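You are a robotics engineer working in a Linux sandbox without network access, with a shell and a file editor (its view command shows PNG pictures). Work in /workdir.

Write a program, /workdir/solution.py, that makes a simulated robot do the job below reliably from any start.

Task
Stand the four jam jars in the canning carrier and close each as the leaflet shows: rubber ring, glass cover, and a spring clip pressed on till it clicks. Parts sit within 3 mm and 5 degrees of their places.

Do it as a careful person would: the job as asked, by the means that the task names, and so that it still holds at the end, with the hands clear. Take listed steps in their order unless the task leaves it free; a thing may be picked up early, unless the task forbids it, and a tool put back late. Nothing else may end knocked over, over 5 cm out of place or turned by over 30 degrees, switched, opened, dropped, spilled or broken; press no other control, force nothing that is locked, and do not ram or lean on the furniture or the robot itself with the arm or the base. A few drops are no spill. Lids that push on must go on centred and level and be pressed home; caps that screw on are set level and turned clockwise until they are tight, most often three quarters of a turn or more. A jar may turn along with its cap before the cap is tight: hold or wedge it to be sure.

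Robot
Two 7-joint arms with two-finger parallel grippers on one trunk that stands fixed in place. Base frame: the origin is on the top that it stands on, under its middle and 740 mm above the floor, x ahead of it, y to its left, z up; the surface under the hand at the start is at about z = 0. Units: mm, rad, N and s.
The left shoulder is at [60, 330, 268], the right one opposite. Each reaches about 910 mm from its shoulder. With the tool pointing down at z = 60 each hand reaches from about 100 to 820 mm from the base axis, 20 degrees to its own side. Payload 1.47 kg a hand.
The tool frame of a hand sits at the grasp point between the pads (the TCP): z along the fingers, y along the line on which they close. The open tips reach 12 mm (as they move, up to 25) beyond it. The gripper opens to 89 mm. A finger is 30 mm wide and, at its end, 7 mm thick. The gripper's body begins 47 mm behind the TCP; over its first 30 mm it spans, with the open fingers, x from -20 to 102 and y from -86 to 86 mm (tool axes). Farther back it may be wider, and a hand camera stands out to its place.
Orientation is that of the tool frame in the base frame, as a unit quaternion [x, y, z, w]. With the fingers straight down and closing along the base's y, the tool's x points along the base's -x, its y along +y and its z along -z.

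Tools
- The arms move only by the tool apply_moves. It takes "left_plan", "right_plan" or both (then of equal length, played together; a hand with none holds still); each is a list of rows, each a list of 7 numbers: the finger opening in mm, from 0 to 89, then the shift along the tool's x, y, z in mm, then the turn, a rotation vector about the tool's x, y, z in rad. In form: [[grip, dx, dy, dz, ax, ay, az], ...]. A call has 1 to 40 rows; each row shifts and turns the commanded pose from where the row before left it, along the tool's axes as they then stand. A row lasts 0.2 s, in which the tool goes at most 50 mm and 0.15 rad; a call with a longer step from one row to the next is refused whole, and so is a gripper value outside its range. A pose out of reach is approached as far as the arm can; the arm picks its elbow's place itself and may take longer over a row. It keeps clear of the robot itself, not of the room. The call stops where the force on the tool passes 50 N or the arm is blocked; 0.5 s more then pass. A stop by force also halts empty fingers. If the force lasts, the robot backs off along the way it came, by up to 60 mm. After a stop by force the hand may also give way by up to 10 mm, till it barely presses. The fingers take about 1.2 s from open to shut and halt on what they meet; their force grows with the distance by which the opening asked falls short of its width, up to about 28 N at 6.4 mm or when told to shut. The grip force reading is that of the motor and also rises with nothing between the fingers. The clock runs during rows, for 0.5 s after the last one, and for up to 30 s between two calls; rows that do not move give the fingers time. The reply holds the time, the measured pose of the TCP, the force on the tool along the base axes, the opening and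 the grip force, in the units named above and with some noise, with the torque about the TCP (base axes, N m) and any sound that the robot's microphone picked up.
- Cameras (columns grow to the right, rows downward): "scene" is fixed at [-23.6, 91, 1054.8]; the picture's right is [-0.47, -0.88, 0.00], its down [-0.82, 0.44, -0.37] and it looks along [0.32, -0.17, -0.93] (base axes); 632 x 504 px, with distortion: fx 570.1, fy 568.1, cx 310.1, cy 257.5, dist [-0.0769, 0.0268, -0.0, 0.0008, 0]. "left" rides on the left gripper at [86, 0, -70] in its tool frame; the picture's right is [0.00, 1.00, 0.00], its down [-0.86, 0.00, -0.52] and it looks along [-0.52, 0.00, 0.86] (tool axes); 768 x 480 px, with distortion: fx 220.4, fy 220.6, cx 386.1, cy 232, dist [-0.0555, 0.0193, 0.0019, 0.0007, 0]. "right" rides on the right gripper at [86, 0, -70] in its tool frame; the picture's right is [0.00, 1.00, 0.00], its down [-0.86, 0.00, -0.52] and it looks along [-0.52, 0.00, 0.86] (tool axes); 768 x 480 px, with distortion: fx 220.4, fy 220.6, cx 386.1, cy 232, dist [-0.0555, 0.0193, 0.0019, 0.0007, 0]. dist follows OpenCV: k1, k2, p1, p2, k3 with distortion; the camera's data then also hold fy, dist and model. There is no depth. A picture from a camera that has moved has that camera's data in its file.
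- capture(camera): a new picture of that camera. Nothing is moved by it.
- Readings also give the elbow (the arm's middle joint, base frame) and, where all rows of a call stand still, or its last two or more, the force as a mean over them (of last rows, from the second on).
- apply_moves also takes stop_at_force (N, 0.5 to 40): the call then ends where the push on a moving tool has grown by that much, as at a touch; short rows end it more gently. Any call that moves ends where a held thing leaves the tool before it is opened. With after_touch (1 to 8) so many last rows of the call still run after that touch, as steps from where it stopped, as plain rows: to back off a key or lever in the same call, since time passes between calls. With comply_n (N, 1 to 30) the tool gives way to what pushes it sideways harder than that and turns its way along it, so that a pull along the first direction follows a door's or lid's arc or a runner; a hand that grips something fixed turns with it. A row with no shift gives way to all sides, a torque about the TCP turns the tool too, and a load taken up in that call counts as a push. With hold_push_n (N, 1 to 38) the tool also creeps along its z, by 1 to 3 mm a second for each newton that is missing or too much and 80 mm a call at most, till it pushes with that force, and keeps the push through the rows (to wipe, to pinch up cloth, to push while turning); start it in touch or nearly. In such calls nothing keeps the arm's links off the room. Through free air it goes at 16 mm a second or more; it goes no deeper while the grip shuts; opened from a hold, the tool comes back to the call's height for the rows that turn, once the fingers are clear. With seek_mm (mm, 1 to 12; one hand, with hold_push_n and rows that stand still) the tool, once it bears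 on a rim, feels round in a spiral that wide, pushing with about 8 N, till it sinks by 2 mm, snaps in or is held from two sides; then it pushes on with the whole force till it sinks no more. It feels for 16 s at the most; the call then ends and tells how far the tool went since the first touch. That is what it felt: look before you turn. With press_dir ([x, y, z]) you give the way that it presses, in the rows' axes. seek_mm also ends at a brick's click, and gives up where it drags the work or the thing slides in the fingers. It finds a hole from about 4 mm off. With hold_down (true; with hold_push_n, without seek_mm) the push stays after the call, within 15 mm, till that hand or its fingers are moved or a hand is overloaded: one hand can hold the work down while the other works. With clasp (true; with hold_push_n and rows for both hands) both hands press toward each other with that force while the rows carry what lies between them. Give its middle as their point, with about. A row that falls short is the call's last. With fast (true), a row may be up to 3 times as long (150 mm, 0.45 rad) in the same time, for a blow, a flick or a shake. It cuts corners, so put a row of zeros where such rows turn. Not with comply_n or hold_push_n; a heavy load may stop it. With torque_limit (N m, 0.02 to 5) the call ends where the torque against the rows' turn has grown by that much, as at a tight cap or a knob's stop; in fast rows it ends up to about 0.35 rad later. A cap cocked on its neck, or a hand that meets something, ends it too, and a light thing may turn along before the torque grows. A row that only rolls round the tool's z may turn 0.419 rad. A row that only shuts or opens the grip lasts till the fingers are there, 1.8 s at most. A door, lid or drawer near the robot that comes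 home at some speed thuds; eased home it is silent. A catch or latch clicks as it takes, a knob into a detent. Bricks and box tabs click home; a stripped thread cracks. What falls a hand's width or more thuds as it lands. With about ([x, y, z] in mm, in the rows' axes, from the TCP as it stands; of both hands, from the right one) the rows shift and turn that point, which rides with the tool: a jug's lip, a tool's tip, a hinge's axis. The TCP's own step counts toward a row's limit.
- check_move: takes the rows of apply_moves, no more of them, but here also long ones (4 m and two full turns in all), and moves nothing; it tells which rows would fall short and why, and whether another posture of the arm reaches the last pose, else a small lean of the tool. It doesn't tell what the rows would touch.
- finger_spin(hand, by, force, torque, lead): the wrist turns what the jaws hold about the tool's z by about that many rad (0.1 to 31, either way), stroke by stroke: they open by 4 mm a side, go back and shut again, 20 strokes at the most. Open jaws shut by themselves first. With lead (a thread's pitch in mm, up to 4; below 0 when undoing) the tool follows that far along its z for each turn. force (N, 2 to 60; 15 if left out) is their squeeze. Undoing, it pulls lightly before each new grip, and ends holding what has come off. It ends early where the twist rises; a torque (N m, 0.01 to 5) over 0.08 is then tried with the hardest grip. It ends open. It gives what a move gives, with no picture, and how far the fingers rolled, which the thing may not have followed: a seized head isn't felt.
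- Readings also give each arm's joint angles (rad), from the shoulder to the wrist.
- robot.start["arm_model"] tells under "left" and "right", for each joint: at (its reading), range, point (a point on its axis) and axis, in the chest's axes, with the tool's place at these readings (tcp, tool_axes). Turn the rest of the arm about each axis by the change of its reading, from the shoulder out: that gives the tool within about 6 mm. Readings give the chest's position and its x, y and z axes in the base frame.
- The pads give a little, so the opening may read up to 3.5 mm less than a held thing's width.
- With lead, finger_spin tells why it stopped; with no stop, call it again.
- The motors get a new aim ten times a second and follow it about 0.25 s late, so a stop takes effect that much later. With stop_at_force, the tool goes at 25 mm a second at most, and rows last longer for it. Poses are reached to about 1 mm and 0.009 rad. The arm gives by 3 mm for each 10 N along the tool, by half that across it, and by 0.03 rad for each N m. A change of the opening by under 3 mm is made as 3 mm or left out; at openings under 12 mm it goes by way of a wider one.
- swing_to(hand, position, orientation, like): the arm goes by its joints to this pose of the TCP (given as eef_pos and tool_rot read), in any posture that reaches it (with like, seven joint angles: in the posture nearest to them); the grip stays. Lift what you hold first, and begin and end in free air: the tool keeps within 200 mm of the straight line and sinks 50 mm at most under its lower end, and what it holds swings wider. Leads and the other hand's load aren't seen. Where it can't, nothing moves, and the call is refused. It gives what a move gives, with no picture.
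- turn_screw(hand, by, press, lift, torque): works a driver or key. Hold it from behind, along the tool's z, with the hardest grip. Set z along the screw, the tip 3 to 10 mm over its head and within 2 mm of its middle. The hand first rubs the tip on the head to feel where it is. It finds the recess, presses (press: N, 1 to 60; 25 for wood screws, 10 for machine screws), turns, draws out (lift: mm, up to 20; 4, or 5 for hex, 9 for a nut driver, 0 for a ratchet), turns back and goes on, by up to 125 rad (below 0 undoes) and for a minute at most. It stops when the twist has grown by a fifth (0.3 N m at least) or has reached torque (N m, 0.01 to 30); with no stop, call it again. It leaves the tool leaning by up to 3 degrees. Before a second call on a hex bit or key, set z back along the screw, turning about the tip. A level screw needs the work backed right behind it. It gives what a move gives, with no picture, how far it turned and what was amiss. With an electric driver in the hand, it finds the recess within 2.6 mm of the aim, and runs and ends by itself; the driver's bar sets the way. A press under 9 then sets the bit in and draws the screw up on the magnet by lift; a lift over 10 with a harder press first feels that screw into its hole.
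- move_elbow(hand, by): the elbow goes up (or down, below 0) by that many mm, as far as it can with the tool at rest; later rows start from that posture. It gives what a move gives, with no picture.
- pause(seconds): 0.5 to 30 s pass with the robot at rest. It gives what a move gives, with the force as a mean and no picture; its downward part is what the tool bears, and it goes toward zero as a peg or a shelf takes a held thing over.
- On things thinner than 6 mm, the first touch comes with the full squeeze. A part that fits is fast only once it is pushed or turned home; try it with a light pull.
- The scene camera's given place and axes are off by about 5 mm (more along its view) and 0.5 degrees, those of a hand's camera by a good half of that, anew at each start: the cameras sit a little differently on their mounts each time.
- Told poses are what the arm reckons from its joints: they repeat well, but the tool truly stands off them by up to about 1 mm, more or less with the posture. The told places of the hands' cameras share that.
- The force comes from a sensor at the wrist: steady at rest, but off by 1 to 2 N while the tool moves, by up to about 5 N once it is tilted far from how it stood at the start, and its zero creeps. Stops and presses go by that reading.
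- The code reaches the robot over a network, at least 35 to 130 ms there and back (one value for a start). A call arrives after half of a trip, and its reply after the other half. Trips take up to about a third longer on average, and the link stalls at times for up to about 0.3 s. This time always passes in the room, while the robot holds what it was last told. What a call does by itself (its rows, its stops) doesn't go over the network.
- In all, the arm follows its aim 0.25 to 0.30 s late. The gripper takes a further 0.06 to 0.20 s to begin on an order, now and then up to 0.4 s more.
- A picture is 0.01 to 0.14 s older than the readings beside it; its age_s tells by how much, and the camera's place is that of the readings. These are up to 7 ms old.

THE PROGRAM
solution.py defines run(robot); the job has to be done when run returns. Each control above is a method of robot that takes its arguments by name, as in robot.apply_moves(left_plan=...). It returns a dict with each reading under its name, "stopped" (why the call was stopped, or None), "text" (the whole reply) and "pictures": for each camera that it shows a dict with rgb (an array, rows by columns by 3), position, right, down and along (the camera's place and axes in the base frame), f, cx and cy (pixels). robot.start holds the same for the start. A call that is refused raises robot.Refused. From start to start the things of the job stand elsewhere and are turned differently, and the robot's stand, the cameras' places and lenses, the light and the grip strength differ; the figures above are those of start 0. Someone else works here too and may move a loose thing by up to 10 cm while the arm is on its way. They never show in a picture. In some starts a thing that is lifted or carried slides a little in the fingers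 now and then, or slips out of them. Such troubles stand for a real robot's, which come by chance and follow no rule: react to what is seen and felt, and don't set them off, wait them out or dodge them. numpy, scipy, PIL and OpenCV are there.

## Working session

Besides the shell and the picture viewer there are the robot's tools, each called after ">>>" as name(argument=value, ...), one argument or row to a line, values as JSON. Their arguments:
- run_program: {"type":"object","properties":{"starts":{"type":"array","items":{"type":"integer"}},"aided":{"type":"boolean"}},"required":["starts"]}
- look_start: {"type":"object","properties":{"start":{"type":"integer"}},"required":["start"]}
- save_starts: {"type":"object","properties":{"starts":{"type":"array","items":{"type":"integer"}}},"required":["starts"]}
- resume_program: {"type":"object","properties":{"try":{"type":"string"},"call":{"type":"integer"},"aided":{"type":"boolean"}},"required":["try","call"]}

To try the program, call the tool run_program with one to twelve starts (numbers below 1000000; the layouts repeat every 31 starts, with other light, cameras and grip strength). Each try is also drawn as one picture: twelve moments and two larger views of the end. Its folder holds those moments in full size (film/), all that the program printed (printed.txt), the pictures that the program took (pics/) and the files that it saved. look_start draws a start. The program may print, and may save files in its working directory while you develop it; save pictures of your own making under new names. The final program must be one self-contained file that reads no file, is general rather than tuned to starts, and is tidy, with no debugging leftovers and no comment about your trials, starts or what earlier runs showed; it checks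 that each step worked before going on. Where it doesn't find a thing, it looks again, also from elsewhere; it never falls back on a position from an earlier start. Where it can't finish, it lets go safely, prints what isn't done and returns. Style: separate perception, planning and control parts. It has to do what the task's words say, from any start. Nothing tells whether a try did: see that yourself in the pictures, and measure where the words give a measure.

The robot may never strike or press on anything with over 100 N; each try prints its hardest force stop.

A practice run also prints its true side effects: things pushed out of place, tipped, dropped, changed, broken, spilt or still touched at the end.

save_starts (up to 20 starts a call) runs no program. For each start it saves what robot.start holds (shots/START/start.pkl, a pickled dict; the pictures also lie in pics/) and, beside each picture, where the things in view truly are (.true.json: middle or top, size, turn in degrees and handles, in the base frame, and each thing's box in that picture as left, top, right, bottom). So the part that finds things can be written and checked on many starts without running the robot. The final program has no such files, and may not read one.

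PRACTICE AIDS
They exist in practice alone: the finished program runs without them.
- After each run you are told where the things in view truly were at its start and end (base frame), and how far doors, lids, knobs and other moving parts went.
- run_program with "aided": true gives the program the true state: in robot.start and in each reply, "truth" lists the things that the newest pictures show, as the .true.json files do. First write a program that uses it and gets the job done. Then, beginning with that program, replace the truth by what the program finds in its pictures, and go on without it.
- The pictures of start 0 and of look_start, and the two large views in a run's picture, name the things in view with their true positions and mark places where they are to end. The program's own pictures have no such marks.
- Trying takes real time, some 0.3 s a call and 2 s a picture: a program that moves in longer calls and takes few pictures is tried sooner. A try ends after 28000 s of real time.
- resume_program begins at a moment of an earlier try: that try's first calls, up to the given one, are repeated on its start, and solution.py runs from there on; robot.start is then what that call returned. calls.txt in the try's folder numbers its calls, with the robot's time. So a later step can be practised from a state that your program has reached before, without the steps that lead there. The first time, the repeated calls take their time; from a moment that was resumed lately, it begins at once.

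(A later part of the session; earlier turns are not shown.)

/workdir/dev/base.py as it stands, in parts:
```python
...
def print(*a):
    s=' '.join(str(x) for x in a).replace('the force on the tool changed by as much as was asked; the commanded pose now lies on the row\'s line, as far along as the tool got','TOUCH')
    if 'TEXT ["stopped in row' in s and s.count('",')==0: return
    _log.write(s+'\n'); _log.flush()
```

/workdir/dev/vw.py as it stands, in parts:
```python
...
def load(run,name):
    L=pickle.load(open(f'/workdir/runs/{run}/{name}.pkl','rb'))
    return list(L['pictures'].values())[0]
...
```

View /workdir/start0/pics/000_scene.png

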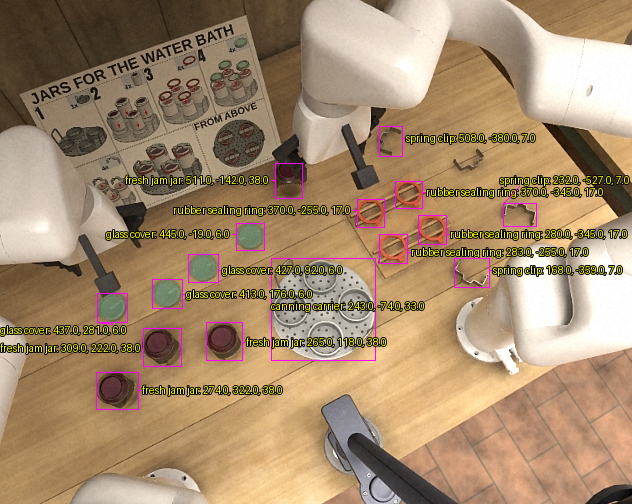

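```bash
cd /workdir && ls runs view | head -80; ./lg 013_start0 1 140
```

```text
runs:
003_start0
004_start0
005_start0
006_start0
007_start0
008_start0
009_start0
010_start0
011_start0
012_start1
012_start12
012_start16
012_start22
012_start23
012_start30
012_start4
012_start6
012_start8
012_start9
013_start0
013_start4
014_start0

view:
a.png
b.png
c.png
m0.png
m12.png
m18.png
m24.png
m30.png
m6.png
1 swing r [349.6,-330.3,520.1] F [0.4,-0.2,0.2] w 88.8 0.1 dq 0.01 
2 a r [349.7,-330.3,520.2] F [0.5,0.0,0.0] w 88.8 0.0 
3 a l [410.7,212.5,265.8] F [0.0,0.0,-0.1] w 88.8 0.1 
4 swing l [380.2,90.1,330.0] F [-0.1,0.2,0.0] w 88.8 0.0 dq 0.00 
5 a l [380.2,90.1,330.0] F [0.1,0.1,0.0] w 88.8 0.1 
6 capture left survey
7 swing l [379.7,292.3,329.8] F [0.0,-0.2,0.5] w 88.8 0.0 dq 0.02 
8 a l [379.7,290.2,329.6] F [-0.1,-0.1,-0.1] w 88.8 0.0 
9 capture left survey
10 swing l [380.0,290.2,329.7] F [0.0,-0.1,0.0] w 88.8 0.1 dq 0.01 
11 a l [380.0,290.2,329.7] F [-0.2,-0.1,-0.1] w 88.8 0.1 
12 capture left survey
13 swing l [339.8,300.0,330.2] F [0.2,0.1,-0.1] w 88.8 0.1 dq 0.01 
14 a l [340.0,300.1,330.1] F [0.0,0.1,0.0] w 88.8 0.1 
15 capture left survey
16 swing l [410.6,190.2,330.2] F [-0.2,0.0,0.0] w 88.8 0.1 dq 0.02 
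17 a l [410.4,190.6,330.1] F [-0.2,0.0,0.1] w 88.8 0.0 
18 capture left survey
19 swing l [359.8,59.6,330.3] F [-0.1,0.0,-0.1] w 88.8 0.0 dq 0.01 
20 a l [360.1,60.1,329.9] F [0.0,0.2,0.0] w 88.8 0.1 
21 capture left survey
22 swing l [349.7,330.2,520.3] F [-0.3,0.3,0.0] w 88.8 0.1 dq 0.00 
23 a l [349.9,330.1,520.2] F [-0.2,-0.1,0.0] w 88.8 0.0 
24 a r [349.7,-330.1,520.1] F [0.3,-0.2,-0.1] w 88.8 0.2 
25 swing r [379.6,-89.8,330.0] F [0.0,-0.2,0.1] w 88.8 0.0 dq 0.01 
26 a r [379.9,-89.7,330.1] F [0.0,-0.4,0.2] w 88.8 0.1 
27 capture right survey
28 swing r [380.5,-290.3,330.1] F [0.0,-0.3,-0.3] w 88.8 0.1 dq 0.02 
29 a r [380.4,-290.0,330.1] F [0.1,-0.4,0.1] w 88.8 0.1 
30 capture right survey
31 swing r [380.2,-290.0,329.7] F [0.2,-0.4,0.0] w 88.8 0.0 dq 0.03 
32 a r [380.2,-289.9,329.7] F [0.2,-0.3,0.1] w 88.8 0.0 
33 capture right survey
34 swing r [339.1,-300.3,329.5] F [-0.2,-0.4,-0.2] w 88.8 0.1 dq 0.01 
35 a r [339.3,-300.2,330.0] F [0.2,-0.2,-0.4] w 88.8 0.1 
36 capture right survey
37 swing r [410.1,-190.0,329.7] F [0.0,-0.2,-0.1] w 88.8 0.1 dq 0.01 
38 a r [410.3,-190.1,329.8] F [0.2,-0.2,0.0] w 88.8 0.0 
39 capture right survey
40 swing r [359.9,-59.1,330.0] F [0.3,-0.1,-0.2] w 88.8 0.0 dq 0.01 
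41 a r [359.7,-59.6,329.7] F [0.1,-0.1,-0.1] w 88.8 0.1 
42 capture right survey
leaflet [593.26,44.13] -4.16 0.27
43 swing r [295.1,-83.5,160.1] F [0.1,-0.4,-0.1] w 88.8 0.0 dq 0.01 
44 a r [295.4,-83.4,160.3] F [0.2,-0.2,-0.3] w 88.8 0.0 
45 capture right survey
46 swing r [227.9,-100.1,160.0] F [-0.1,-0.3,-0.3] w 88.8 0.0 dq 0.02 
47 a r [228.0,-100.1,160.0] F [0.0,-0.2,-0.1] w 88.8 0.1 
48 capture right survey
49 swing r [223.3,-30.6,160.3] F [0.0,-0.7,-0.1] w 88.8 0.1 dq 0.05 
50 a r [223.3,-30.8,160.3] F [0.0,-0.4,-0.1] w 88.8 0.0 
51 capture right survey
52 swing r [349.5,-330.4,520.1] F [-0.2,-0.3,-0.4] w 88.8 0.0 dq 0.01 
53 a r [349.9,-329.9,519.9] F [-0.3,-0.2,-0.3] w 88.8 0.0 
54 swing l [403.0,83.1,351.7] F [0.1,-0.6,0.0] w 88.8 0.2 dq 0.04 
55 swing l [205.1,-99.7,159.5] F [0.0,-0.2,-0.1] w 88.8 0.0 dq 0.15 
56 a l [205.6,-99.7,159.9] F [0.0,-0.2,0.0] w 88.8 0.0 
57 capture left survey
58 swing l [223.7,-33.7,160.3] F [-0.2,-0.2,-0.1] w 88.8 0.0 dq 0.09 
59 a l [223.8,-33.5,160.1] F [-0.1,-0.2,-0.1] w 88.8 0.1 
60 capture left survey
61 swing l [286.5,-64.0,160.2] F [-0.3,0.0,-0.1] w 88.8 0.2 dq 0.02 
62 a l [286.2,-63.9,160.2] F [-0.2,0.0,-0.1] w 88.8 0.0 
63 capture left survey
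leaflet [595.22,44.37] -4.34 0.37
STOCK [('jar',508,-142,0,0),('jar',275,323,0,0),('jar',310,223,0,0),('jar',266,119,0,0),('ring',375,-255,15,0),('ring',285,-345,15
MOVE left jar [266.0,119.0,0.0] -> seat [268.0,-19.0,5.0] tilt 0 w 54 cost 0.86
64 a l [286.3,-63.9,160.1] F [-0.1,0.1,-0.2] w 78.0 0.1 
65 swing l [265.2,119.0,168.8] F [0.0,-0.2,-0.2] w 78.0 0.0 dq 0.02 
66 a l [265.5,118.8,168.9] F [0.0,-0.1,-0.2] w 78.0 0.0 
67 cap
 measure jar s 0.53 d [0.3,-0.3,0.0] [0.0,0.0,0.0] err [ 0.6 0.4 -0.5]
68 a l [265.2,119.2,102.7] F [-0.2,-0.1,-0.1] w 78.0 0.1 
69 a l [265.8,118.6,104.0] F [-0.2,0.0,-0.3] w 78.0 0.1 
70 a l [265.7,117.6,103.0] F [-0.3,-0.1,-0.2] w 78.0 0.1 
71 a l [265.6,118.5,103.0] F [-0.2,-0.1,-0.3] w 78.0 0.1 
72 cap
 measure jar s 0.54 d [0.4,-0.4,0.0] [0.0,0.0,0.0] err [ 0.6 -0.1 -0.5]
73 a l [264.8,118.7,63.8] F [0.0,-0.2,-0.1] w 78.0 0.1 
74 a l [265.3,117.2,63.8] F [-0.3,0.0,-0.3] w 78.0 0.0 
75 a l [265.9,118.2,64.9] F [-0.3,0.0,-0.2] w 78.0 0.0 
76 a l [265.8,118.3,63.3] F [-0.1,-0.2,-0.2] w 78.0 0.1 
77 cap
 measure jar s 0.54 d [0.5,0.0,0.0] [0.0,0.0,0.0] err [ 0.9 -0.4 -0.5]
78 a l [265.9,118.1,63.6] F [-0.5,-0.2,0.9] w 53.6 27.5 
79 a l [265.3,118.2,168.8] F [-0.2,0.0,-3.1] w 53.6 28.3 
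80 cap
 hand jar s 0.54 d [0.1,0.4,0.0] [0.0,0.0,0.0] err [ 0.8 0. -0.3]
 slid jar s 0.56 d [-1.0,0.4,-0.6] [-0.0,-0.1,0.0] err [ 0. 0.8 -0.9]
81 swing l [267.4,-19.5,173.8] F [-0.2,0.0,-2.7] w 53.6 27.9 dq 0.05 
82 a l [267.4,-19.5,174.0] F [-0.2,0.0,-2.8] w 53.6 27.5 
83 cap
 hand jar s 0.57 d [0.0,0.1,0.0] [0.0,0.0,0.0] err [ 0.2 0.4 -0.1]
 slid jar s 0.48 d [0.1,-0.3,-3.3] [-0.0,5.7,0.0] err [ 2.9 -2.4 -3.6]
 measure carrier s 0.32 d [1.3,-0.4,0.0] [0.0,0.0,-0.0] err [ 1.5 0.7 -0.5] yaw -1
84 a l [269.2,-18.3,98.7] F [-0.3,0.1,-2.7] w 53.6 28.1 
85 a l [268.5,-19.7,99.4] F [-0.4,-0.5,-2.6] w 53.6 28.2 
86 a l [268.9,-19.0,98.3] F [-0.1,0.0,-2.8] w 53.6 27.5 
87 a l [268.3,-20.0,98.5] F [-0.2,-0.1,-2.9] w 53.6 28.1 
88 cap
 hand jar s 0.61 d [-0.3,-0.0,0.0] [-0.0,0.0,0.0] err [0.7 0.1 0.4]
 slid jar s 0.6 d [-1.6,-0.0,-0.4] [0.0,1.3,0.0] err [0.4 0.4 0. ]
 measure carrier s 0.29 d [0.0,-0.1,0.0] [0.0,0.0,-0.0] err [ 1.5 0.6 -0.5] yaw -1
89 a l [268.9,-18.7,98.6] F [-0.3,0.0,-2.9] w 53.6 27.9 
90 a l [268.3,-19.8,98.8] F [-0.2,0.0,-2.8] w 53.6 27.6 
91 a l [269.4,-19.5,98.2] F [-0.4,0.2,-2.7] w 53.6 28.0 
92 a l [268.1,-19.7,98.4] F [-0.2,0.1,-2.8] w 53.6 28.1 
93 a l [268.7,-19.9,68.6] F [-0.1,0.0,-2.6] w 53.6 28.9 STOP stopped in row 17 (left hand): the force on the tool changed by as mu
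94 a l [268.6,-19.7,68.6] F [-0.1,-0.1,-2.7] w 53.6 28.7 STOP stopped in row 3 (left hand): the force on the tool changed by as mu
95 a l [268.4,-19.7,68.6] F [-0.2,0.0,-2.5] w 53.6 27.8 STOP stopped in row 3 (left hand): the force on the tool changed by as muc
96 a l [268.4,-19.8,68.5] F [-0.1,0.0,-0.2] w 78.0 0.0 
97 a l [267.4,-19.2,173.4] F [-0.2,0.0,-0.1] w 78.0 0.1 
98 cap
 measure jar s 0.52 d [-0.3,-0.2,0.0] [0.0,0.0,0.0] err [-0.1 0.7 -0.5]
PLACED jar [-0.25,-0.15] 0.0
MOVE left jar [508.0,-142.0,0.0] -> seat [220.0,-127.0,5.0] tilt 0 w 54 cost 0.92
99 a l [267.8,-19.4,173.5] F [-0.2,-0.1,-0.3] w 78.0 0.0 
100 swing l [386.8,-103.0,193.1] F [-0.1,0.0,-0.4] w 78.0 0.0 dq 0.01 
101 swing l [508.1,-141.4,168.7] F [-0.2,0.0,-0.5] w 78.0 0.0 dq 0.02 
102 a l [508.6,-141.9,168.7] F [-0.1,0.0,-0.2] w 78.0 0.1 
103 cap
 measure jar s 0.58 d [1.4,1.9,0.0] [0.0,0.0,0.0] err [-0.2 0.5 -0.5]
104 a l [510.6,-142.2,102.9] F [0.0,0.0,-0.2] w 78.0 0.0 
105 a l [510.0,-140.7,102.7] F [0.0,0.0,-0.5] w 78.0 0.1 
106 a l [511.7,-141.8,104.1] F [-0.2,-0.1,-0.3] w 78.0 0.1 
107 a l [510.8,-141.2,103.3] F [-0.2,0.0,-0.3] w 78.0 0.1 
108 cap
 measure jar s 0.54 d [0.5,-0.2,0.0] [0.0,0.0,0.0] err [ 0.1 0.1 -0.5]
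109 a l [510.7,-141.7,63.4] F [0.0,0.0,-0.3] w 78.0 0.1 
110 a l [511.5,-142.1,64.6] F [0.0,0.1,-0.4] w 78.0 0.2 
111 a l [511.4,-142.0,64.4] F [-0.1,0.0,-0.4] w 78.0 0.1 
112 cap
 measure jar s 0.58 d [-0.1,-0.4,0.0] [0.0,0.0,0.0] err [-0.2 -0.1 -0.5]
113 a l [511.1,-142.0,64.5] F [-0.6,-0.9,0.7] w 53.2 28.1 
114 a l [511.8,-141.6,168.6] F [-0.1,0.0,-2.8] w 53.2 27.4 
115 cap
 hand jar s 0.58 d [0.4,0.2,0.0] [0.0,0.0,0.0] err [ 0.8 -0.8 -0.4]
 slid jar s 0.59 d [1.5,0.2,0.4] [0.0,-0.7,0.0] err [ 1.3 -1.2 0. ]
116 swing l [220.7,-127.9,173.9] F [0.0,-0.1,-2.9] w 53.2 27.8 dq 0.12 
117 a l [220.6,-128.0,173.9] F [0.0,-0.1,-2.9] w 53.2 28.3 
```

```bash
cd /workdir && cat dev/ex9.py; cat runs/014_start0/log.txt | cut -c1-150 | head -90
```

```text
def run(robot):
    robot=Spy(robot); w=World(); p=Planner(robot.start,w); a=Arm(robot,'right',p)
    v=p.viewpoint('right',(shift(300,-150,200)@spin(30)@DOWNWARD)[None],88); a.travel(*v)
    def seq(name,rows,n,**k):
        P0=a.pose; out=[]
        for i in range(n):
            a._play([[a.opening,*r] for r in rows],**k); d=inv(P0)@a.pose; out.append([*d[:3,3],*Rotation.from_matrix(d[:3,:3]).as_rotvec(degrees=True)])
        out=np.array(out); print(name)
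        for c in range(3): print('  ','xyz'[c],' '.join('%.1f'%x for x in out[:,c]))
        print('   rot sd',out[:,3:].std(0).round(2))
    Z=[0]*6
    seq('zero',[Z],5)
    seq('x+0.3',[[0.3,0,0,0,0,0]],14); seq('x-0.3',[[-0.3,0,0,0,0,0]],14)
    seq('z+2',[[0,0,2,0,0,0]],14); seq('z-2',[[0,0,-2,0,0,0]],14)
    seq('z+2 then still',[[0,0,2,0,0,0],Z,Z,Z,Z],10)
    seq('down-up 10',[[0,0,10,0,0,0],[0,0,-10,0,0,0]],10)
    seq('z+0.02',[[0,0,0.02,0,0,0]],10)
    seq('z+4 touch',[[0,0,1,0,0,0]]*4,10,stop_at_force=5)
1 swing r [300.0, -150.1, 199.5] F [0.3, -0.1, 0.0] w 88.8 0.1 t 3.7 5 dq 0.01 q [0.637, -0.571, 0.005, 2.644, 0.005, 1.066, 0.112]  
2 apply r [300.3, -150.1, 199.7] F [0.1, -0.1, 0.1] w 88.8 0.0 t 4.7 7   
3 apply r [300.2, -150.1, 199.7] F [0.2, 0.0, 0.2] w 88.8 0.1 t 5.4 8   
4 apply r [300.2, -150.1, 199.7] F [0.2, -0.2, 0.2] w 88.8 0.1 t 6.2 9   
5 apply r [300.2, -150.1, 199.7] F [0.4, -0.1, 0.2] w 88.8 0.1 t 7.0 11   
6 apply r [300.2, -150.1, 199.7] F [0.2, -0.3, 0.1] w 88.8 0.0 t 7.7 12   
7 apply r [300.2, -150.1, 199.7] F [0.2, -0.2, -0.1] w 88.8 0.0 t 8.5 13   
8 apply r [300.2, -150.1, 199.7] F [0.2, -0.2, -0.1] w 88.8 0.0 t 9.3 14   
9 apply r [300.2, -150.1, 199.7] F [0.0, -0.3, 0.1] w 88.8 0.0 t 10.0 15   
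10 apply r [300.8, -148.9, 199.3] F [0.3, -0.2, 0.3] w 88.8 0.0 t 10.8 17   
11 apply r [300.8, -149.0, 199.4] F [0.4, -0.3, 0.2] w 88.8 0.0 t 11.6 18   
12 apply r [300.8, -149.0, 199.3] F [0.3, -0.3, 0.2] w 88.8 0.0 t 12.3 20   
13 apply r [301.8, -149.6, 199.6] F [0.2, -0.3, 0.0] w 88.8 0.0 t 13.1 21   
14 apply r [302.3, -148.9, 199.4] F [0.1, -0.2, -0.1] w 88.8 0.1 t 13.9 22   
15 apply r [302.3, -148.9, 199.5] F [0.1, -0.3, 0.1] w 88.8 0.0 t 14.7 23   
16 apply r [302.3, -148.9, 199.5] F [0.2, 0.0, 0.1] w 88.8 0.1 t 15.4 25   
17 apply r [302.3, -148.9, 199.5] F [0.1, -0.3, -0.1] w 88.8 0.0 t 16.2 26   
18 apply r [302.6, -147.9, 200.6] F [0.1, -0.2, 0.1] w 88.8 0.1 t 16.9 28   
19 apply r [303.4, -148.4, 200.3] F [0.2, -0.2, 0.1] w 88.8 0.0 t 17.7 29   
20 apply r [303.4, -148.3, 200.4] F [0.1, -0.4, 0.1] w 88.8 0.0 t 18.5 30   
21 apply r [303.4, -148.3, 200.3] F [0.0, -0.2, 0.2] w 88.8 0.0 t 19.2 31   
22 apply r [303.4, -148.3, 200.3] F [0.1, -0.1, 0.1] w 88.8 0.0 t 20.0 32   
23 apply r [303.4, -148.3, 200.3] F [0.2, -0.3, 0.1] w 88.8 0.0 t 20.8 34   
24 apply r [303.4, -148.4, 200.3] F [0.2, -0.4, 0.0] w 88.8 0.1 t 21.6 35   
25 apply r [302.3, -148.7, 200.3] F [0.0, -0.4, 0.1] w 88.8 0.0 t 22.3 37   
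26 apply r [302.3, -148.8, 200.3] F [0.1, -0.3, 0.2] w 88.8 0.0 t 23.1 38   
27 apply r [302.3, -148.8, 200.3] F [0.2, -0.2, 0.3] w 88.8 0.1 t 23.9 39   
28 apply r [302.3, -148.8, 200.3] F [0.2, -0.5, 0.2] w 88.8 0.0 t 24.6 40   
29 apply r [302.3, -148.8, 200.3] F [0.1, -0.1, 0.1] w 88.8 0.0 t 25.4 42   
30 apply r [301.5, -149.6, 200.3] F [0.3, -0.5, 0.1] w 88.8 0.0 t 26.2 43   
31 apply r [300.9, -149.1, 200.0] F [0.2, -0.3, 0.0] w 88.8 0.0 t 26.9 44   
32 apply r [301.0, -149.2, 200.0] F [0.2, -0.4, 0.1] w 88.8 0.0 t 27.7 46   
33 apply r [300.3, -150.0, 200.2] F [0.3, -0.1, 0.2] w 88.8 0.1 t 28.5 47   
34 apply r [300.3, -150.1, 200.1] F [0.2, -0.3, 0.0] w 88.8 0.1 t 29.2 48   
35 apply r [300.3, -150.1, 200.1] F [0.2, -0.2, 0.0] w 88.8 0.1 t 30.0 49   
36 apply r [300.3, -150.0, 198.1] F [0.2, -0.2, 0.1] w 88.8 0.0 t 30.8 51   
37 apply r [300.2, -150.2, 195.8] F [0.3, -0.1, 0.1] w 88.8 0.1 t 31.6 52   
38 apply r [300.1, -150.1, 193.9] F [0.1, -0.4, 0.2] w 88.8 0.0 t 32.3 53   
39 apply r [300.2, -150.3, 191.7] F [0.3, -0.4, -0.4] w 88.8 0.0 t 33.1 55   
40 apply r [300.0, -150.1, 190.4] F [0.2, -0.1, 0.0] w 88.8 0.0 t 33.9 56   
41 apply r [300.1, -150.2, 188.4] F [0.4, -0.1, 0.0] w 88.8 0.0 t 34.6 57   
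42 apply r [300.0, -150.4, 186.1] F [0.2, -0.1, -0.1] w 88.8 0.0 t 35.4 58   
43 apply r [300.0, -150.3, 184.1] F [0.0, -0.3, -0.3] w 88.8 0.2 t 36.2 60   
44 apply r [300.3, -149.9, 181.8] F [0.3, -0.4, 0.0] w 88.8 0.0 t 36.9 61   
45 apply r [300.3, -149.9, 179.4] F [0.0, -0.2, -0.4] w 88.8 0.0 t 37.7 62   
46 apply r [300.2, -150.3, 178.4] F [0.2, -0.2, -0.3] w 88.8 0.0 t 38.5 64   
47 apply r [300.1, -150.1, 175.8] F [0.1, -0.5, 0.1] w 88.8 0.0 t 39.2 65   
48 apply r [300.3, -150.4, 174.1] F [0.1, -0.3, -0.2] w 88.8 0.1 t 40.0 67   
49 apply r [300.0, -150.1, 172.2] F [0.0, -0.2, -0.1] w 88.8 0.1 t 40.8 68   
50 apply r [299.9, -150.2, 174.0] F [0.3, -0.2, 0.0] w 88.8 0.0 t 41.5 69   
51 apply r [300.0, -150.3, 176.0] F [0.2, -0.3, 0.1] w 88.8 0.0 t 42.3 70   
52 apply r [300.1, -150.3, 178.0] F [0.3, -0.4, -0.2] w 88.8 0.1 t 43.1 71   
53 apply r [300.1, -150.2, 179.9] F [0.1, -0.2, -0.1] w 88.8 0.0 t 43.9 73   
54 apply r [300.1, -150.2, 182.5] F [0.1, -0.3, -0.2] w 88.8 0.2 t 44.6 74   
55 apply r [299.8, -150.2, 184.5] F [0.2, -0.2, -0.1] w 88.8 0.1 t 45.4 75   
56 apply r [299.9, -150.2, 185.8] F [0.2, -0.1, 0.0] w 88.8 0.1 t 46.2 76   
57 apply r [299.9, -150.2, 187.8] F [0.1, -0.3, -0.2] w 88.8 0.0 t 46.9 77   
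58 apply r [300.3, -149.9, 189.4] F [0.3, -0.1, -0.3] w 88.8 0.1 t 47.7 78   
59 apply r [300.1, -150.1, 191.5] F [0.1, -0.1, -0.1] w 88.8 0.0 t 48.5 79   
60 apply r [300.1, -150.1, 194.0] F [0.3, -0.4, 0.0] w 88.8 0.1 t 49.2 80   
61 apply r [300.6, -150.0, 195.9] F [0.2, -0.3, -0.1] w 88.8 0.0 t 50.0 82   
62 apply r [300.1, -150.0, 198.2] F [0.2, -0.6, -0.3] w 88.8 0.1 t 50.8 83   
63 apply r [300.1, -150.0, 200.2] F [0.2, -0.3, -0.3] w 88.8 0.0 t 51.5 84   
64 apply r [300.2, -150.0, 198.1] F [-0.1, -0.3, -0.3] w 88.8 0.1 t 53.1 86   
65 apply r [300.2, -150.1, 196.0] F [-0.2, -0.3, -0.1] w 88.8 0.0 t 54.7 88   
66 apply r [300.3, -150.0, 194.0] F [-0.2, -0.4, -0.1] w 88.8 0.0 t 56.2 92   
67 apply r [300.2, -150.0, 191.8] F [0.1, -0.3, -0.2] w 88.8 0.2 t 57.8 94   
68 apply r [300.2, -150.2, 189.9] F [0.0, -0.2, -0.1] w 88.8 0.1 t 59.4 96   
69 apply r [300.1, -150.2, 187.6] F [-0.2, -0.3, -0.2] w 88.8 0.0 t 61.0 98   
70 apply r [300.1, -150.0, 186.0] F [0.1, -0.2, 0.0] w 88.8 0.1 t 62.5 101   
71 apply r [300.1, -150.2, 184.0] F [0.1, -0.1, 0.0] w 88.8 0.1 t 64.1 103   
72 apply r [300.1, -150.1, 181.7] F [0.1, -0.3, -0.3] w 88.8 0.0 t 65.7 105   
73 apply r [300.1, -150.0, 179.7] F [0.0, -0.2, -0.1] w 88.8 0.1 t 67.2 108   
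74 apply r [299.9, -150.2, 180.4] F [-0.3, -0.4, 0.1] w 88.8 0.1 t 68.2 110   
75 apply r [300.1, -150.0, 180.0] F [0.3, -0.5, -0.1] w 88.8 0.0 t 69.2 111   
76 apply r [300.1, -150.1, 180.0] F [-0.2, -0.4, 0.2] w 88.8 0.0 t 70.1 112   
77 apply r [300.0, -150.2, 179.7] F [0.0, -0.2, -0.1] w 88.8 0.1 t 71.1 114   
78 apply r [299.7, -150.4, 179.9] F [0.1, -0.3, 0.0] w 88.8 0.0 t 72.1 115   
79 apply r [300.0, -150.2, 180.1] F [0.1, -0.4, -0.1] w 88.8 0.2 t 73.0 117   
80 apply r [299.9, -150.3, 180.1] F [0.2, -0.6, 0.0] w 88.8 0.0 t 74.0 119   
81 apply r [300.2, -149.9, 180.2] F [0.1, -0.6, -0.2] w 88.8 0.0 t 75.0 120   
82 apply r [300.1, -150.1, 180.7] F [0.0, -0.5, -0.1] w 88.8 0.0 t 76.0 121   
83 apply r [300.2, -149.7, 180.6] F [0.3, -0.7, 0.3] w 88.8 0.0 t 76.9 123   
84 apply r [300.0, -150.2, 180.3] F [0.3, -0.6, -0.2] w 88.8 0.0 t 77.7 124   
85 apply r [300.0, -150.2, 180.3] F [0.3, -0.5, 0.0] w 88.8 0.1 t 78.5 125   
86 apply r [300.0, -150.2, 180.3] F [0.0, -0.8, 0.0] w 88.8 0.0 t 79.2 126   
87 apply r [300.0, -150.2, 180.3] F [0.1, -0.5, -0.1] w 88.8 0.1 t 80.0 127   
88 apply r [300.0, -150.2, 180.3] F [0.1, -0.6, -0.1] w 88.8 0.1 t 80.8 129   
89 apply r [300.0, -150.2, 180.3] F [0.1, -0.6, 0.1] w 88.8 0.0 t 81.5 130   
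90 apply r [300.0, -150.2, 180.3] F [0.2, -0.8, 0.0] w 88.8 0.1 t 82.3 131   
```

```bash
cd /workdir && grep -n "MOVE\|TROUBLE\|PLACED" runs/013_start0/log.txt | cut -c1-130 | head -40; ./lg 013_start0 262 335
```

```text
67:MOVE left jar [266.0, 119.0, 0.0] -> seat [268.0, -19.0, 5.0] tilt 0 w 54 cost 0.86
115:PLACED jar [-0.25, -0.15] 0.0
116:MOVE left jar [508.0, -142.0, 0.0] -> seat [220.0, -127.0, 5.0] tilt 0 w 54 cost 0.92
162:PLACED jar [0.66, 0.15] 0.0
163:MOVE left jar [310.0, 223.0, 0.0] -> seat [190.0, -50.0, 5.0] tilt 0 w 54 cost 1.01
180:MOVE left jar [315.0, 214.0, 0.0] -> seat [190.0, -50.0, 5.0] tilt 0 w 54 cost 1.01
187:MOVE left jar [310.0, 223.0, 0.0] -> seat [190.0, -50.0, 5.0] tilt 0 w 54 cost 1.01
232:PLACED jar [-0.1, 0.29] 0.0
233:MOVE right jar [275.0, 323.0, 0.0] -> seat [296.0, -99.0, 5.0] tilt 0 w 54 cost 2.44
282:PLACED jar [-0.14, 0.46] 0.0
283:MOVE right ring [288.0, -255.0, 15.0] -> seat [188.0, -50.0, 73.0] tilt 8 w 10 cost 7.81
329:TROUBLE a ring is not in its place
426:MOVE right ring [375.0, -345.0, 15.0] -> seat [188.0, -51.0, 73.0] tilt 20 w 10 cost 7.9
472:PLACED ring [-2.46, 0.34] 0.89
473:MOVE right ring [284.0, -345.0, 15.0] -> seat [269.0, -19.0, 73.0] tilt 20 w 10 cost 8.0
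521:PLACED ring [-0.04, -0.12] -0.17
522:MOVE right ring [375.0, -255.0, 15.0] -> seat [220.0, -129.0, 73.0] tilt 8 w 10 cost 2.74
570:PLACED ring [0.03, -1.91] -3.71
571:TROUBLE no ring can be brought to its place
668:TROUBLE no ring can be brought to its place
766:TROUBLE no ring can be brought to its place
864:TROUBLE no ring can be brought to its place
962:TROUBLE no ring can be brought to its place
1060:TROUBLE no ring can be brought to its place
1158:TROUBLE no ring can be brought to its place
1256:TROUBLE no ring can be brought to its place
1354:TROUBLE no ring can be brought to its place
1452:TROUBLE no ring can be brought to its place
1550:TROUBLE no ring can be brought to its place
1648:TROUBLE no ring can be brought to its place
1746:TROUBLE no ring can be brought to its place
1844:TROUBLE no ring can be brought to its place
205 cap
 hand jar s 0.56 d [0.5,0.3,0.0] [0.0,0.0,0.0] err [0.6 1.5 0.6]
 slid jar s 0.56 d [-2.9,0.6,-1.2] [-0.0,1.5,0.0] err [-0.6 -0.5 -0.6]
 measure carrier s 0.18 d [2.8,0.3,0.0] [0.0,0.0,0.3] err [ 1.1 0.6 -0.5] yaw -0
206 a r [299.3,-99.7,99.0] F [0.1,-0.3,-3.0] w 54.0 27.9 
207 a r [298.0,-98.3,98.9] F [0.2,-0.3,-2.9] w 54.0 27.9 
208 a r [298.1,-98.5,98.9] F [0.4,-0.1,-3.1] w 54.0 28.2 
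209 cap
 hand jar s 0.54 d [-1.0,0.0,0.0] [0.0,-0.0,-0.0] err [-0.2 0.3 0.2]
 slid jar s 0.55 d [-3.0,-0.0,-0.6] [0.0,1.0,0.0] err [-0.7 -0.9 -0.4]
 measure carrier s 0.16 d [0.0,-0.2,0.0] [0.0,0.0,-0.2] err [ 1.2 0.4 -0.5] yaw -1
210 a r [298.2,-98.6,99.1] F [0.2,-0.3,-3.0] w 54.0 28.2 
211 a r [298.6,-97.8,99.5] F [0.3,-0.2,-3.0] w 54.0 27.2 
212 a r [298.5,-97.7,69.6] F [0.4,-0.3,-2.8] w 54.0 27.9 STOP stopped in row 18 (right hand): the force on the tool changed by as 
213 a r [298.5,-97.7,69.6] F [0.3,-0.4,-3.2] w 54.0 27.6 STOP stopped in row 3 (right hand): the force on the tool changed by as m
214 a r [298.6,-97.8,69.5] F [0.1,-0.2,-3.1] w 54.0 28.1 STOP stopped in row 3 (right hand): the force on the tool changed by as m
215 a r [298.7,-97.8,69.4] F [0.2,-0.6,-0.7] w 78.4 0.0 
216 a r [298.6,-97.9,174.9] F [0.4,-0.1,-0.6] w 78.4 0.0 
217 cap
 measure jar s 0.45 d [-0.1,0.5,0.0] [0.0,0.0,0.0] err [-0.3 -0.2 -0.5]
PLACED jar [-0.14,0.46] 0.0
MOVE right ring [288.0,-255.0,15.0] -> seat [188.0,-50.0,73.0] tilt 8 w 10 cost 7.81
218 a r [298.5,-97.7,174.5] F [0.2,-0.2,-1.0] w 20.8 0.0 
219 swing r [247.2,-256.0,93.3] F [0.4,-0.1,-0.7] w 20.8 0.0 dq 0.02 
220 a r [247.4,-255.7,93.4] F [0.2,0.0,-0.9] w 20.8 0.0 
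221 cap
 measure ring s 0.46 d [-0.5,-0.4,0.0] [0.0,0.0,-0.8] err [ 0. -0. -0.5] yaw -0
222 a r [246.3,-255.6,50.4] F [-0.1,-0.2,-0.9] w 20.4 0.0 
223 a r [246.1,-255.8,50.8] F [0.2,-0.6,-1.1] w 20.8 0.0 
224 a r [247.5,-255.7,51.0] F [0.3,-0.7,-0.7] w 20.8 0.1 
225 a r [246.2,-255.0,50.9] F [0.3,-0.4,-1.0] w 20.8 0.1 
226 cap
 measure ring s 0.51 d [-0.3,0.3,0.0] [0.0,0.0,0.4] err [-0.3 0.3 -0.5] yaw 0
227 a r [246.2,-256.0,38.9] F [0.1,-0.4,-0.8] w 20.8 0.0 
228 a r [246.7,-254.9,37.6] F [0.1,-0.5,-0.9] w 20.8 0.1 
229 a r [245.9,-256.1,39.1] F [0.2,-0.3,-1.0] w 20.8 0.2 
230 a r [246.8,-255.0,38.4] F [0.2,-0.4,-0.9] w 20.8 0.0 
231 cap
 measure ring s 0.52 d [-0.0,-0.1,0.0] [0.0,0.0,1.1] err [-0.3 0.1 -0.5] yaw 1
232 a r [246.8,-254.9,38.4] F [0.0,-0.3,-0.7] w 10.0 28.0 
233 a r [246.1,-255.7,93.7] F [0.4,-0.3,-1.1] w 10.0 28.0 
234 cap
 hand ring s 0.53 d [0.5,-0.3,0.0] [-0.0,0.0,-3.1] err [-0.5 -0.3 -0.3] yaw -2
 slid ring s 0.53 d [1.0,-0.4,0.8] [0.2,-1.6,0.3] err [-0.1 -0.6 0.4] yaw 2
235 swing r [201.4,-87.5,151.6] F [0.4,-0.1,-0.6] w 10.0 27.7 dq 0.02 
236 a r [201.6,-87.7,151.5] F [0.3,-0.1,-0.5] w 10.0 28.3 
237 cap
 hand ring s 0.52 d [0.1,0.4,-0.0] [-0.0,0.0,-0.2] err [-0.3 0.6 -0.2] yaw -2
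 slid ring s 0.54 d [0.3,0.3,0.8] [-0.0,0.6,0.1] err [-0.3 0.8 0.6] yaw -1
 measure jar s 0.5 d [0.9,-0.1,0.0] [0.0,0.0,0.0] err [-0.6 -0.6 -0.5]
238 a r [203.2,-88.1,111.2] F [0.2,-0.1,-0.6] w 10.0 27.7 
239 a r [203.0,-88.5,111.4] F [0.2,-0.4,-0.7] w 10.0 28.2 
240 cap
 hand ring s 0.49 d [-0.5,0.3,0.0] [0.0,-0.0,-0.9] err [-1. -0.3 -0.5] yaw -3
 slid ring s 0.51 d [0.3,0.3,1.6] [-0.2,-0.7,-0.2] err [-1.3 0.4 1.1] yaw -2
 measure jar s 0.49 d [-0.0,0.2,0.0] [0.0,0.0,0.0] err [-0.4 -0.7 -0.5]
241 a r [203.8,-87.8,111.9] F [0.0,-0.4,-0.7] w 10.0 28.2 
242 a r [203.3,-86.1,111.0] F [0.3,0.0,-0.5] w 10.0 27.9 
243 a r [203.6,-87.9,111.8] F [0.3,-0.1,-0.4] w 10.0 28.3 
244 a r [204.1,-87.1,111.4] F [0.2,-0.3,-0.3] w 10.0 28.0 
245 a r [203.9,-86.9,101.2] F [0.0,-0.2,-0.5] w 10.0 27.6 STOP stopped in row 7 (right hand): the force on the tool changed by as 
246 a r [203.4,-87.7,96.3] F [-0.1,0.1,-0.1] w 10.0 28.1 STOP stopped in row 5 (right hand): the force on the tool changed by as m
247 a r [203.6,-87.5,96.1] F [0.6,0.4,-0.1] w 10.0 28.2 STOP stopped in row 2 (right hand): the force on the tool changed by as mu
248 a r [203.6,-87.5,96.1] F [0.4,0.2,-0.2] w 20.0 0.1 
249 a r [202.8,-87.4,151.4] F [0.2,-0.2,-0.6] w 20.0 0.0 
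250 cap
 measure ring s 0.3 d [1.4,-1.4,0.0] [0.0,0.0,0.7] err [ 0.8 1.4 -0.5] yaw -2
TROUBLE a ring is not in its place
251 a r [202.9,-87.7,190.5] F [0.2,0.0,-0.5] w 20.0 0.0 
252 a r [202.8,-87.9,189.6] F [0.1,0.0,-0.5] w 87.6 0.1 
253 swing r [380.2,-89.8,330.6] F [0.3,-0.3,-1.0] w 87.6 0.1 dq 0.01 
254 a r [380.0,-89.7,330.3] F [0.4,-0.3,-1.1] w 87.6 0.0 
255 cap
256 swing r [380.5,-289.1,329.5] F [0.1,-0.6,-0.6] w 87.6 0.1 dq 0.02 
```

```bash
cd /workdir && HALF=55 F=4 python3 dev/show.py -r 013_start0 250 412 447 && cp view/a.png view/b.png && HALF=55 F=4 python3 dev/show.py 013_start0 250 412 447 && python3 -c "
import cv2,numpy as np
a=cv2.imread('/workdir/view/a.png');b=cv2.imread('/workdir/view/b.png');cv2.imwrite('/workdir/view/c.png',np.vstack([b,a]))"
```

```text
(no output)
```

View /workdir/view/c.png

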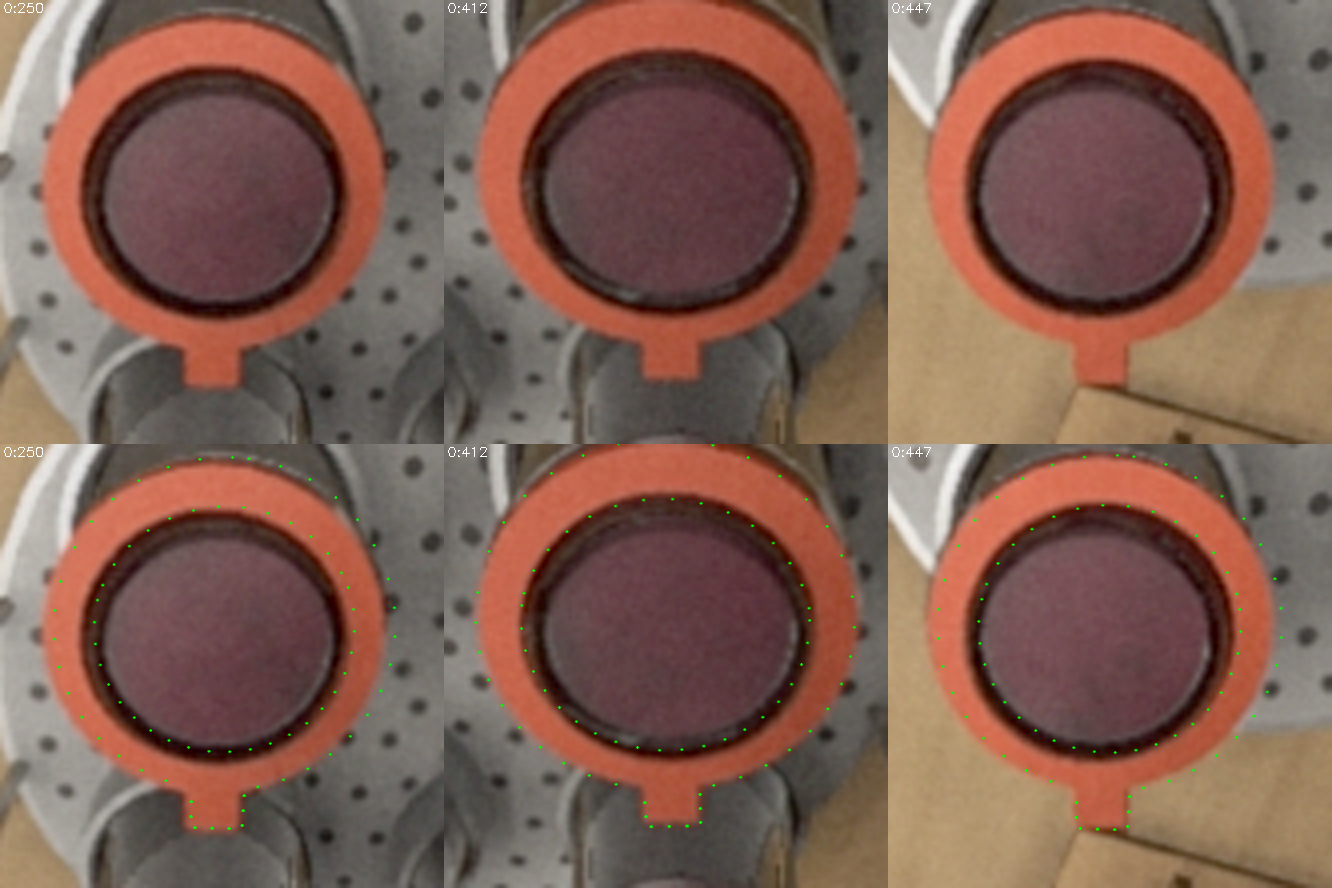

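```bash
cd /workdir && grep -n "MOVE\|TROUBLE\|PLACED\|hand\|slid\|STOP" runs/013_start4/log.txt | sed -E 's/ +/ /g' | cut -c1-130 | head -70; python3 - <<'E'
import pickle
R=pickle.load(open('/workdir/runs/013_start4/rec.pkl','rb'))
print(R[25]['truth'][:3])
E
```

```text
67:MOVE left jar [303.0, 120.0, 0.0] -> seat [324.0, -34.0, 5.0] tilt 0 w 54 cost 0.78
88: hand jar s 0.49 d [-0.2, -0.1, 0.0] [0.0, 0.0, 0.0] err [ 0.3 -0.2 -0.1]
89: slid jar s 0.51 d [-0.6, -0.2, 0.1] [0.0, 0.7, -0.0] err [ 0.2 -0.3 -0. ]
93: hand jar s 0.46 d [1.9, 0.2, 0.0] [0.0, -0.0, 0.0] err [ 1.7 -1.5 1.3]
94: slid jar s 0.5 d [-3.2, 0.5, -0.7] [0.0, 4.6, -0.0] err [0.8 0.4 0.5]
101: hand jar s 0.51 d [0.8, -0.5, 0.0] [0.0, -0.0, -0.0] err [ 1.8 -2.5 1.2]
102: slid jar s 0.53 d [-2.9, -0.0, -1.7] [0.0, 1.4, -0.0] err [ 0.6 -0. -0.5]
106:91 apply l [324.6, -32.0, 70.6] F [0.6, 0.1, -2.1] w 54.0 28.0 t 134.5 237 STOP stopped in row 16 (left hand): the force on th
107:92 apply l [324.7, -32.0, 70.6] F [0.4, 0.1, -1.7] w 54.0 28.0 t 135.7 241 STOP stopped in row 2 (left hand): the force on the
108:93 apply l [324.7, -32.0, 70.5] F [0.5, 0.2, -1.7] w 54.0 28.3 t 136.9 244 STOP stopped in row 3 (left hand): the force on the
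113:PLACED jar [-2.51, 1.05] 0.0
114:MOVE left jar [531.0, 285.0, 0.0] -> seat [250.0, -126.0, 5.0] tilt 0 w 54 cost 0.79
135: hand jar s 0.48 d [-1.0, -0.3, 0.0] [0.0, 0.0, 0.0] err [-0.1 0. -1. ]
136: slid jar s 0.49 d [-1.7, -0.4, 1.6] [0.0, 3.4, -0.0] err [ 1.4 -0. 0.5]
140: hand jar s 0.52 d [0.6, 0.3, -0.0] [0.0, 0.0, -0.0] err [ 0.2 -1. 0.1]
141: slid jar s 0.52 d [-2.0, 0.4, -0.6] [-0.0, 2.0, -0.0] err [-0.2 0.2 -0.5]
146: hand jar s 0.54 d [0.5, 0.1, 0.0] [-0.0, -0.0, -0.0] err [ 0.4 -0.8 0.6]
147: slid jar s 0.55 d [-0.7, 0.1, -0.2] [-0.0, 1.0, 0.0] err [ 0.2 -0.3 0.4]
153:124 apply l [247.9, -126.4, 69.5] F [0.3, 0.2, -1.4] w 54.0 27.9 t 180.2 330 STOP stopped in row 18 (left hand): the force on 
154:125 apply l [247.7, -126.1, 69.5] F [0.3, 0.1, -1.7] w 54.0 27.8 t 181.4 333 STOP stopped in row 2 (left hand): the force on t
155:126 apply l [248.0, -126.3, 69.5] F [-0.1, 0.1, -1.6] w 54.0 28.2 t 182.6 336 STOP stopped in row 2 (left hand): the force on 
160:PLACED jar [-0.14, 0.74] 0.0
161:MOVE left jar [514.0, 130.0, 0.0] -> seat [240.0, -42.0, 5.0] tilt 0 w 54 cost 1.19
180: hand jar s 0.53 d [0.0, -0.3, -0.0] [-0.0, -0.0, 0.0] err [ 0.7 -0.3 0.5]
181: slid jar s 0.53 d [-1.7, -0.3, -0.7] [0.0, 0.7, 0.0] err [-0.4 0.3 -0.2]
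185: hand jar s 0.47 d [-0.2, 0.7, 0.0] [-0.0, -0.0, 0.0] err [-0.2 -1.4 -0.2]
186: slid jar s 0.5 d [-0.7, 0.6, 0.4] [0.0, 0.9, 0.0] err [-0.3 -1.4 0.2]
193: hand jar s 0.49 d [-0.2, 0.3, 0.0] [0.0, 0.0, 0.0] err [-0.1 -1.3 0.3]
194: slid jar s 0.52 d [-0.7, 0.0, 0.6] [0.0, 1.0, 0.0] err [-0.4 -1.2 0.9]
198:155 apply l [238.7, -41.2, 69.1] F [0.3, 0.7, -1.5] w 52.8 28.7 t 222.3 423 STOP stopped in row 17 (left hand): the force on t
199:156 apply l [238.5, -40.9, 69.1] F [0.1, 0.4, -2.0] w 52.8 28.1 t 223.6 426 STOP stopped in row 3 (left hand): the force on th
200:157 apply l [238.7, -41.1, 69.1] F [0.0, 0.5, -1.9] w 52.8 27.5 t 224.9 430 STOP stopped in row 3 (left hand): the force on th
205:PLACED jar [-0.88, -0.2] 0.0
206:MOVE left jar [108.0, 203.0, 0.0] -> seat [330.0, -118.0, 5.0] tilt 30 w 54 cost 6.03
224:TROUBLE a jar is not where it was seen
267:MOVE right jar [108.0, 203.0, 0.0] -> seat [330.0, -118.0, 5.0] tilt 30 w 54 cost 6.09
269:217 swing_to REFUSED it found no way there; nothing moved {'hand': 'right', 'position': [107.1874519658439, 203.11616714390135
270:TROUBLE the arm refused a swing (it found no way there; nothing moved)
313:MOVE left jar [108.0, 203.0, 0.0] -> seat [330.0, -118.0, 5.0] tilt 30 w 54 cost 6.03
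330:TROUBLE a jar is not where it was seen
373:MOVE right jar [108.0, 203.0, 0.0] -> seat [330.0, -118.0, 5.0] tilt 30 w 54 cost 6.19
392:MOVE right jar [114.0, 199.0, 0.0] -> seat [330.0, -118.0, 5.0] tilt 15 w 54 cost 5.54
394:329 swing_to REFUSED it found no way there; nothing moved {'hand': 'right', 'position': [113.81743812286126, 199.7938422440083
395:TROUBLE the arm refused a swing (it found no way there; nothing moved)
438:MOVE left jar [108.0, 203.0, 0.0] -> seat [330.0, -118.0, 5.0] tilt 30 w 54 cost 6.03
452:TROUBLE a jar is not where it was seen
495:MOVE right jar [108.0, 203.0, 0.0] -> seat [330.0, -118.0, 5.0] tilt 30 w 54 cost 6.19
512:MOVE right jar [116.0, 199.0, 0.0] -> seat [330.0, -118.0, 5.0] tilt 15 w 54 cost 5.39
514:436 swing_to REFUSED it found no way there; nothing moved {'hand': 'right', 'position': [115.93734020525385, 199.4875450880642
515:TROUBLE the arm refused a swing (it found no way there; nothing moved)
558:MOVE left jar [108.0, 203.0, 0.0] -> seat [330.0, -118.0, 5.0] tilt 30 w 54 cost 6.03
574:TROUBLE a jar is not where it was seen
617:MOVE right jar [108.0, 203.0, 0.0] -> seat [330.0, -118.0, 5.0] tilt 30 w 54 cost 6.19
636:MOVE right jar [114.0, 200.0, 0.0] -> seat [330.0, -118.0, 5.0] tilt 15 w 54 cost 5.75
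638:547 swing_to REFUSED it found no way there; nothing moved {'hand': 'right', 'position': [113.8465796491909, 200.0222890639007,
639:TROUBLE the arm refused a swing (it found no way there; nothing moved)
682:MOVE left jar [108.0, 203.0, 0.0] -> seat [330.0, -118.0, 5.0] tilt 30 w 54 cost 6.03
698:TROUBLE a jar is not where it was seen
741:MOVE right jar [108.0, 203.0, 0.0] -> seat [330.0, -118.0, 5.0] tilt 30 w 54 cost 6.19
760:MOVE right jar [116.0, 199.0, 0.0] -> seat [330.0, -118.0, 5.0] tilt 30 w 54 cost 5.98
767:MOVE right jar [114.0, 204.0, 0.0] -> seat [330.0, -118.0, 5.0] tilt 30 w 54 cost 6.19
774:MOVE right jar [106.0, 203.0, 0.0] -> seat [330.0, -118.0, 5.0] tilt 30 w 54 cost 6.19
790:MOVE right jar [115.0, 195.0, 0.0] -> seat [330.0, -118.0, 5.0] tilt 30 w 54 cost 5.98
797:MOVE right jar [114.0, 204.0, 0.0] -> seat [330.0, -118.0, 5.0] tilt 30 w 54 cost 6.19
804:MOVE right jar [106.0, 203.0, 0.0] -> seat [330.0, -118.0, 5.0] tilt 30 w 54 cost 6.19
823:MOVE right jar [101.0, 208.0, 0.0] -> seat [330.0, -118.0, 5.0] tilt 30 w 54 cost 6.29
825:705 swing_to REFUSED it found no way there; nothing moved {'hand': 'right', 'position': [100.49111910974527, 209.0892357437349
826:TROUBLE the arm refused a swing (it found no way there; nothing moved)
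869:MOVE left jar [108.0, 203.0, 0.0] -> seat [330.0, -118.0, 5.0] tilt 30 w 54 cost 6.03
885:TROUBLE a jar is not where it was seen
[{'name': 'canning carrier', 'centre': [285.0, -80.0, 33.0], 'size': [206.0, 196.0, 65.0], 'yaw': 95.0, 'tilt': 0, 'foot_top_z': [0.0, 65.0]}, {'name': 'fresh jam jar', 'centre': [105.0, 203.0, 38.0], 'size': [54.0, 54.0, 75.0], 'yaw': 175.0, 'tilt': 0, 'foot_top_z': [0.0, 75.0]}, {'name': 'rubber sealing ring', 'centre': [285.0, -263.0, 17.0], 'size': [55.0, 63.0, 3.0], 'yaw': -97.0, 'tilt': 0, 'foot_top_z': [15.0, 18.0]}]
```

```bash
cd /workdir && python3 - <<'E'
import pickle
R=pickle.load(open('/workdir/runs/013_start4/rec.pkl','rb'))
for r in R[18:40]:
    st=r['state']; h=r['cam']; p=st[h+'_eef_pos']
    T=[t for t in r['truth'] if 'jar' in t['name']]
    t=min(T,key=lambda t:(t['centre'][0]-p[0])**2+(t['centre'][1]-p[1])**2) if T else None
    print(r['n'],p,st[h+'_grip_width'],st[h+'_contact_force'],t and (t['centre'],t['tilt'],t['foot_top_z']))
E
HALF=110 F=1.6 python3 dev/show.py 013_start4 70-95
```

```text
67 [303.2, 119.9, 169.5] 78.1 [0.0, 0.3, 0.3] ([302.0, 119.0, 38.0], 0, [0.0, 75.0])
72 [302.8, 119.6, 103.4] 78.1 [-0.4, 0.4, 1.2] ([302.0, 119.0, 38.0], 0, [0.0, 75.0])
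77 [301.8, 118.6, 64.5] 78.1 [0.2, 0.0, 0.5] ([302.0, 119.0, 38.0], 0, [0.0, 75.0])
80 [302.3, 120.1, 168.9] 54.0 [0.4, 0.9, -1.8] ([302.0, 120.0, 142.0], 0, [104.0, 180.0])
83 [324.3, -33.8, 174.3] 54.0 [0.4, 0.4, -1.9] ([324.0, -34.0, 146.0], 1, [108.0, 184.0])
88 [324.7, -33.0, 99.2] 54.0 [0.1, 0.2, -2.2] ([324.0, -33.0, 71.0], 0, [33.0, 109.0])
96 [324.7, -31.7, 176.6] 78.5 [0.3, 0.2, 0.6] ([324.0, -32.0, 43.0], 0, [5.0, 80.0])
100 [531.5, 284.6, 169.0] 78.5 [0.5, 0.2, 0.6] ([532.0, 285.0, 38.0], 0, [0.0, 75.0])
105 [532.9, 285.1, 102.8] 78.5 [0.5, -0.1, 0.5] ([532.0, 285.0, 38.0], 0, [0.0, 75.0])
110 [533.4, 284.6, 64.7] 78.5 [0.2, 0.0, 0.6] ([532.0, 285.0, 38.0], 0, [0.0, 75.0])
113 [532.9, 284.3, 169.1] 54.0 [0.5, 1.0, -1.9] ([532.0, 284.0, 143.0], 0, [105.0, 180.0])
116 [250.3, -125.3, 174.2] 54.0 [0.5, 0.2, -1.9] ([250.0, -124.0, 147.0], 0, [110.0, 185.0])
119 [248.1, -126.9, 99.7] 54.0 [0.4, 0.1, -1.9] ([248.0, -126.0, 72.0], 0, [35.0, 110.0])
129 [247.6, -125.6, 174.9] 78.5 [0.6, 0.5, 1.1] ([247.0, -125.0, 43.0], 0, [5.0, 80.0])
133 [514.2, 130.2, 169.3] 78.5 [0.0, -0.1, 0.6] ([515.0, 130.0, 38.0], 0, [0.0, 75.0])
136 [515.4, 130.8, 103.1] 78.5 [0.3, 0.3, 0.9] ([515.0, 130.0, 38.0], 0, [0.0, 75.0])
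141 [515.4, 130.1, 64.2] 78.5 [0.1, 0.2, 0.6] ([515.0, 130.0, 38.0], 0, [0.0, 75.0])
144 [514.6, 130.7, 169.1] 52.8 [0.3, 0.2, -2.0] ([514.0, 131.0, 142.0], 0, [105.0, 180.0])
147 [240.4, -42.0, 174.4] 52.8 [0.2, 0.4, -2.3] ([241.0, -41.0, 148.0], 0, [110.0, 185.0])
152 [239.0, -39.6, 97.9] 52.8 [0.4, 0.3, -1.9] ([240.0, -39.0, 71.0], 0, [34.0, 109.0])
160 [238.2, -41.5, 174.2] 77.5 [0.3, 0.7, 0.7] ([239.0, -41.0, 43.0], 0, [5.0, 80.0])
164 [108.1, 203.9, 169.7] 77.5 [0.6, 0.8, 0.7] ([105.0, 203.0, 38.0], 0, [0.0, 75.0])
```

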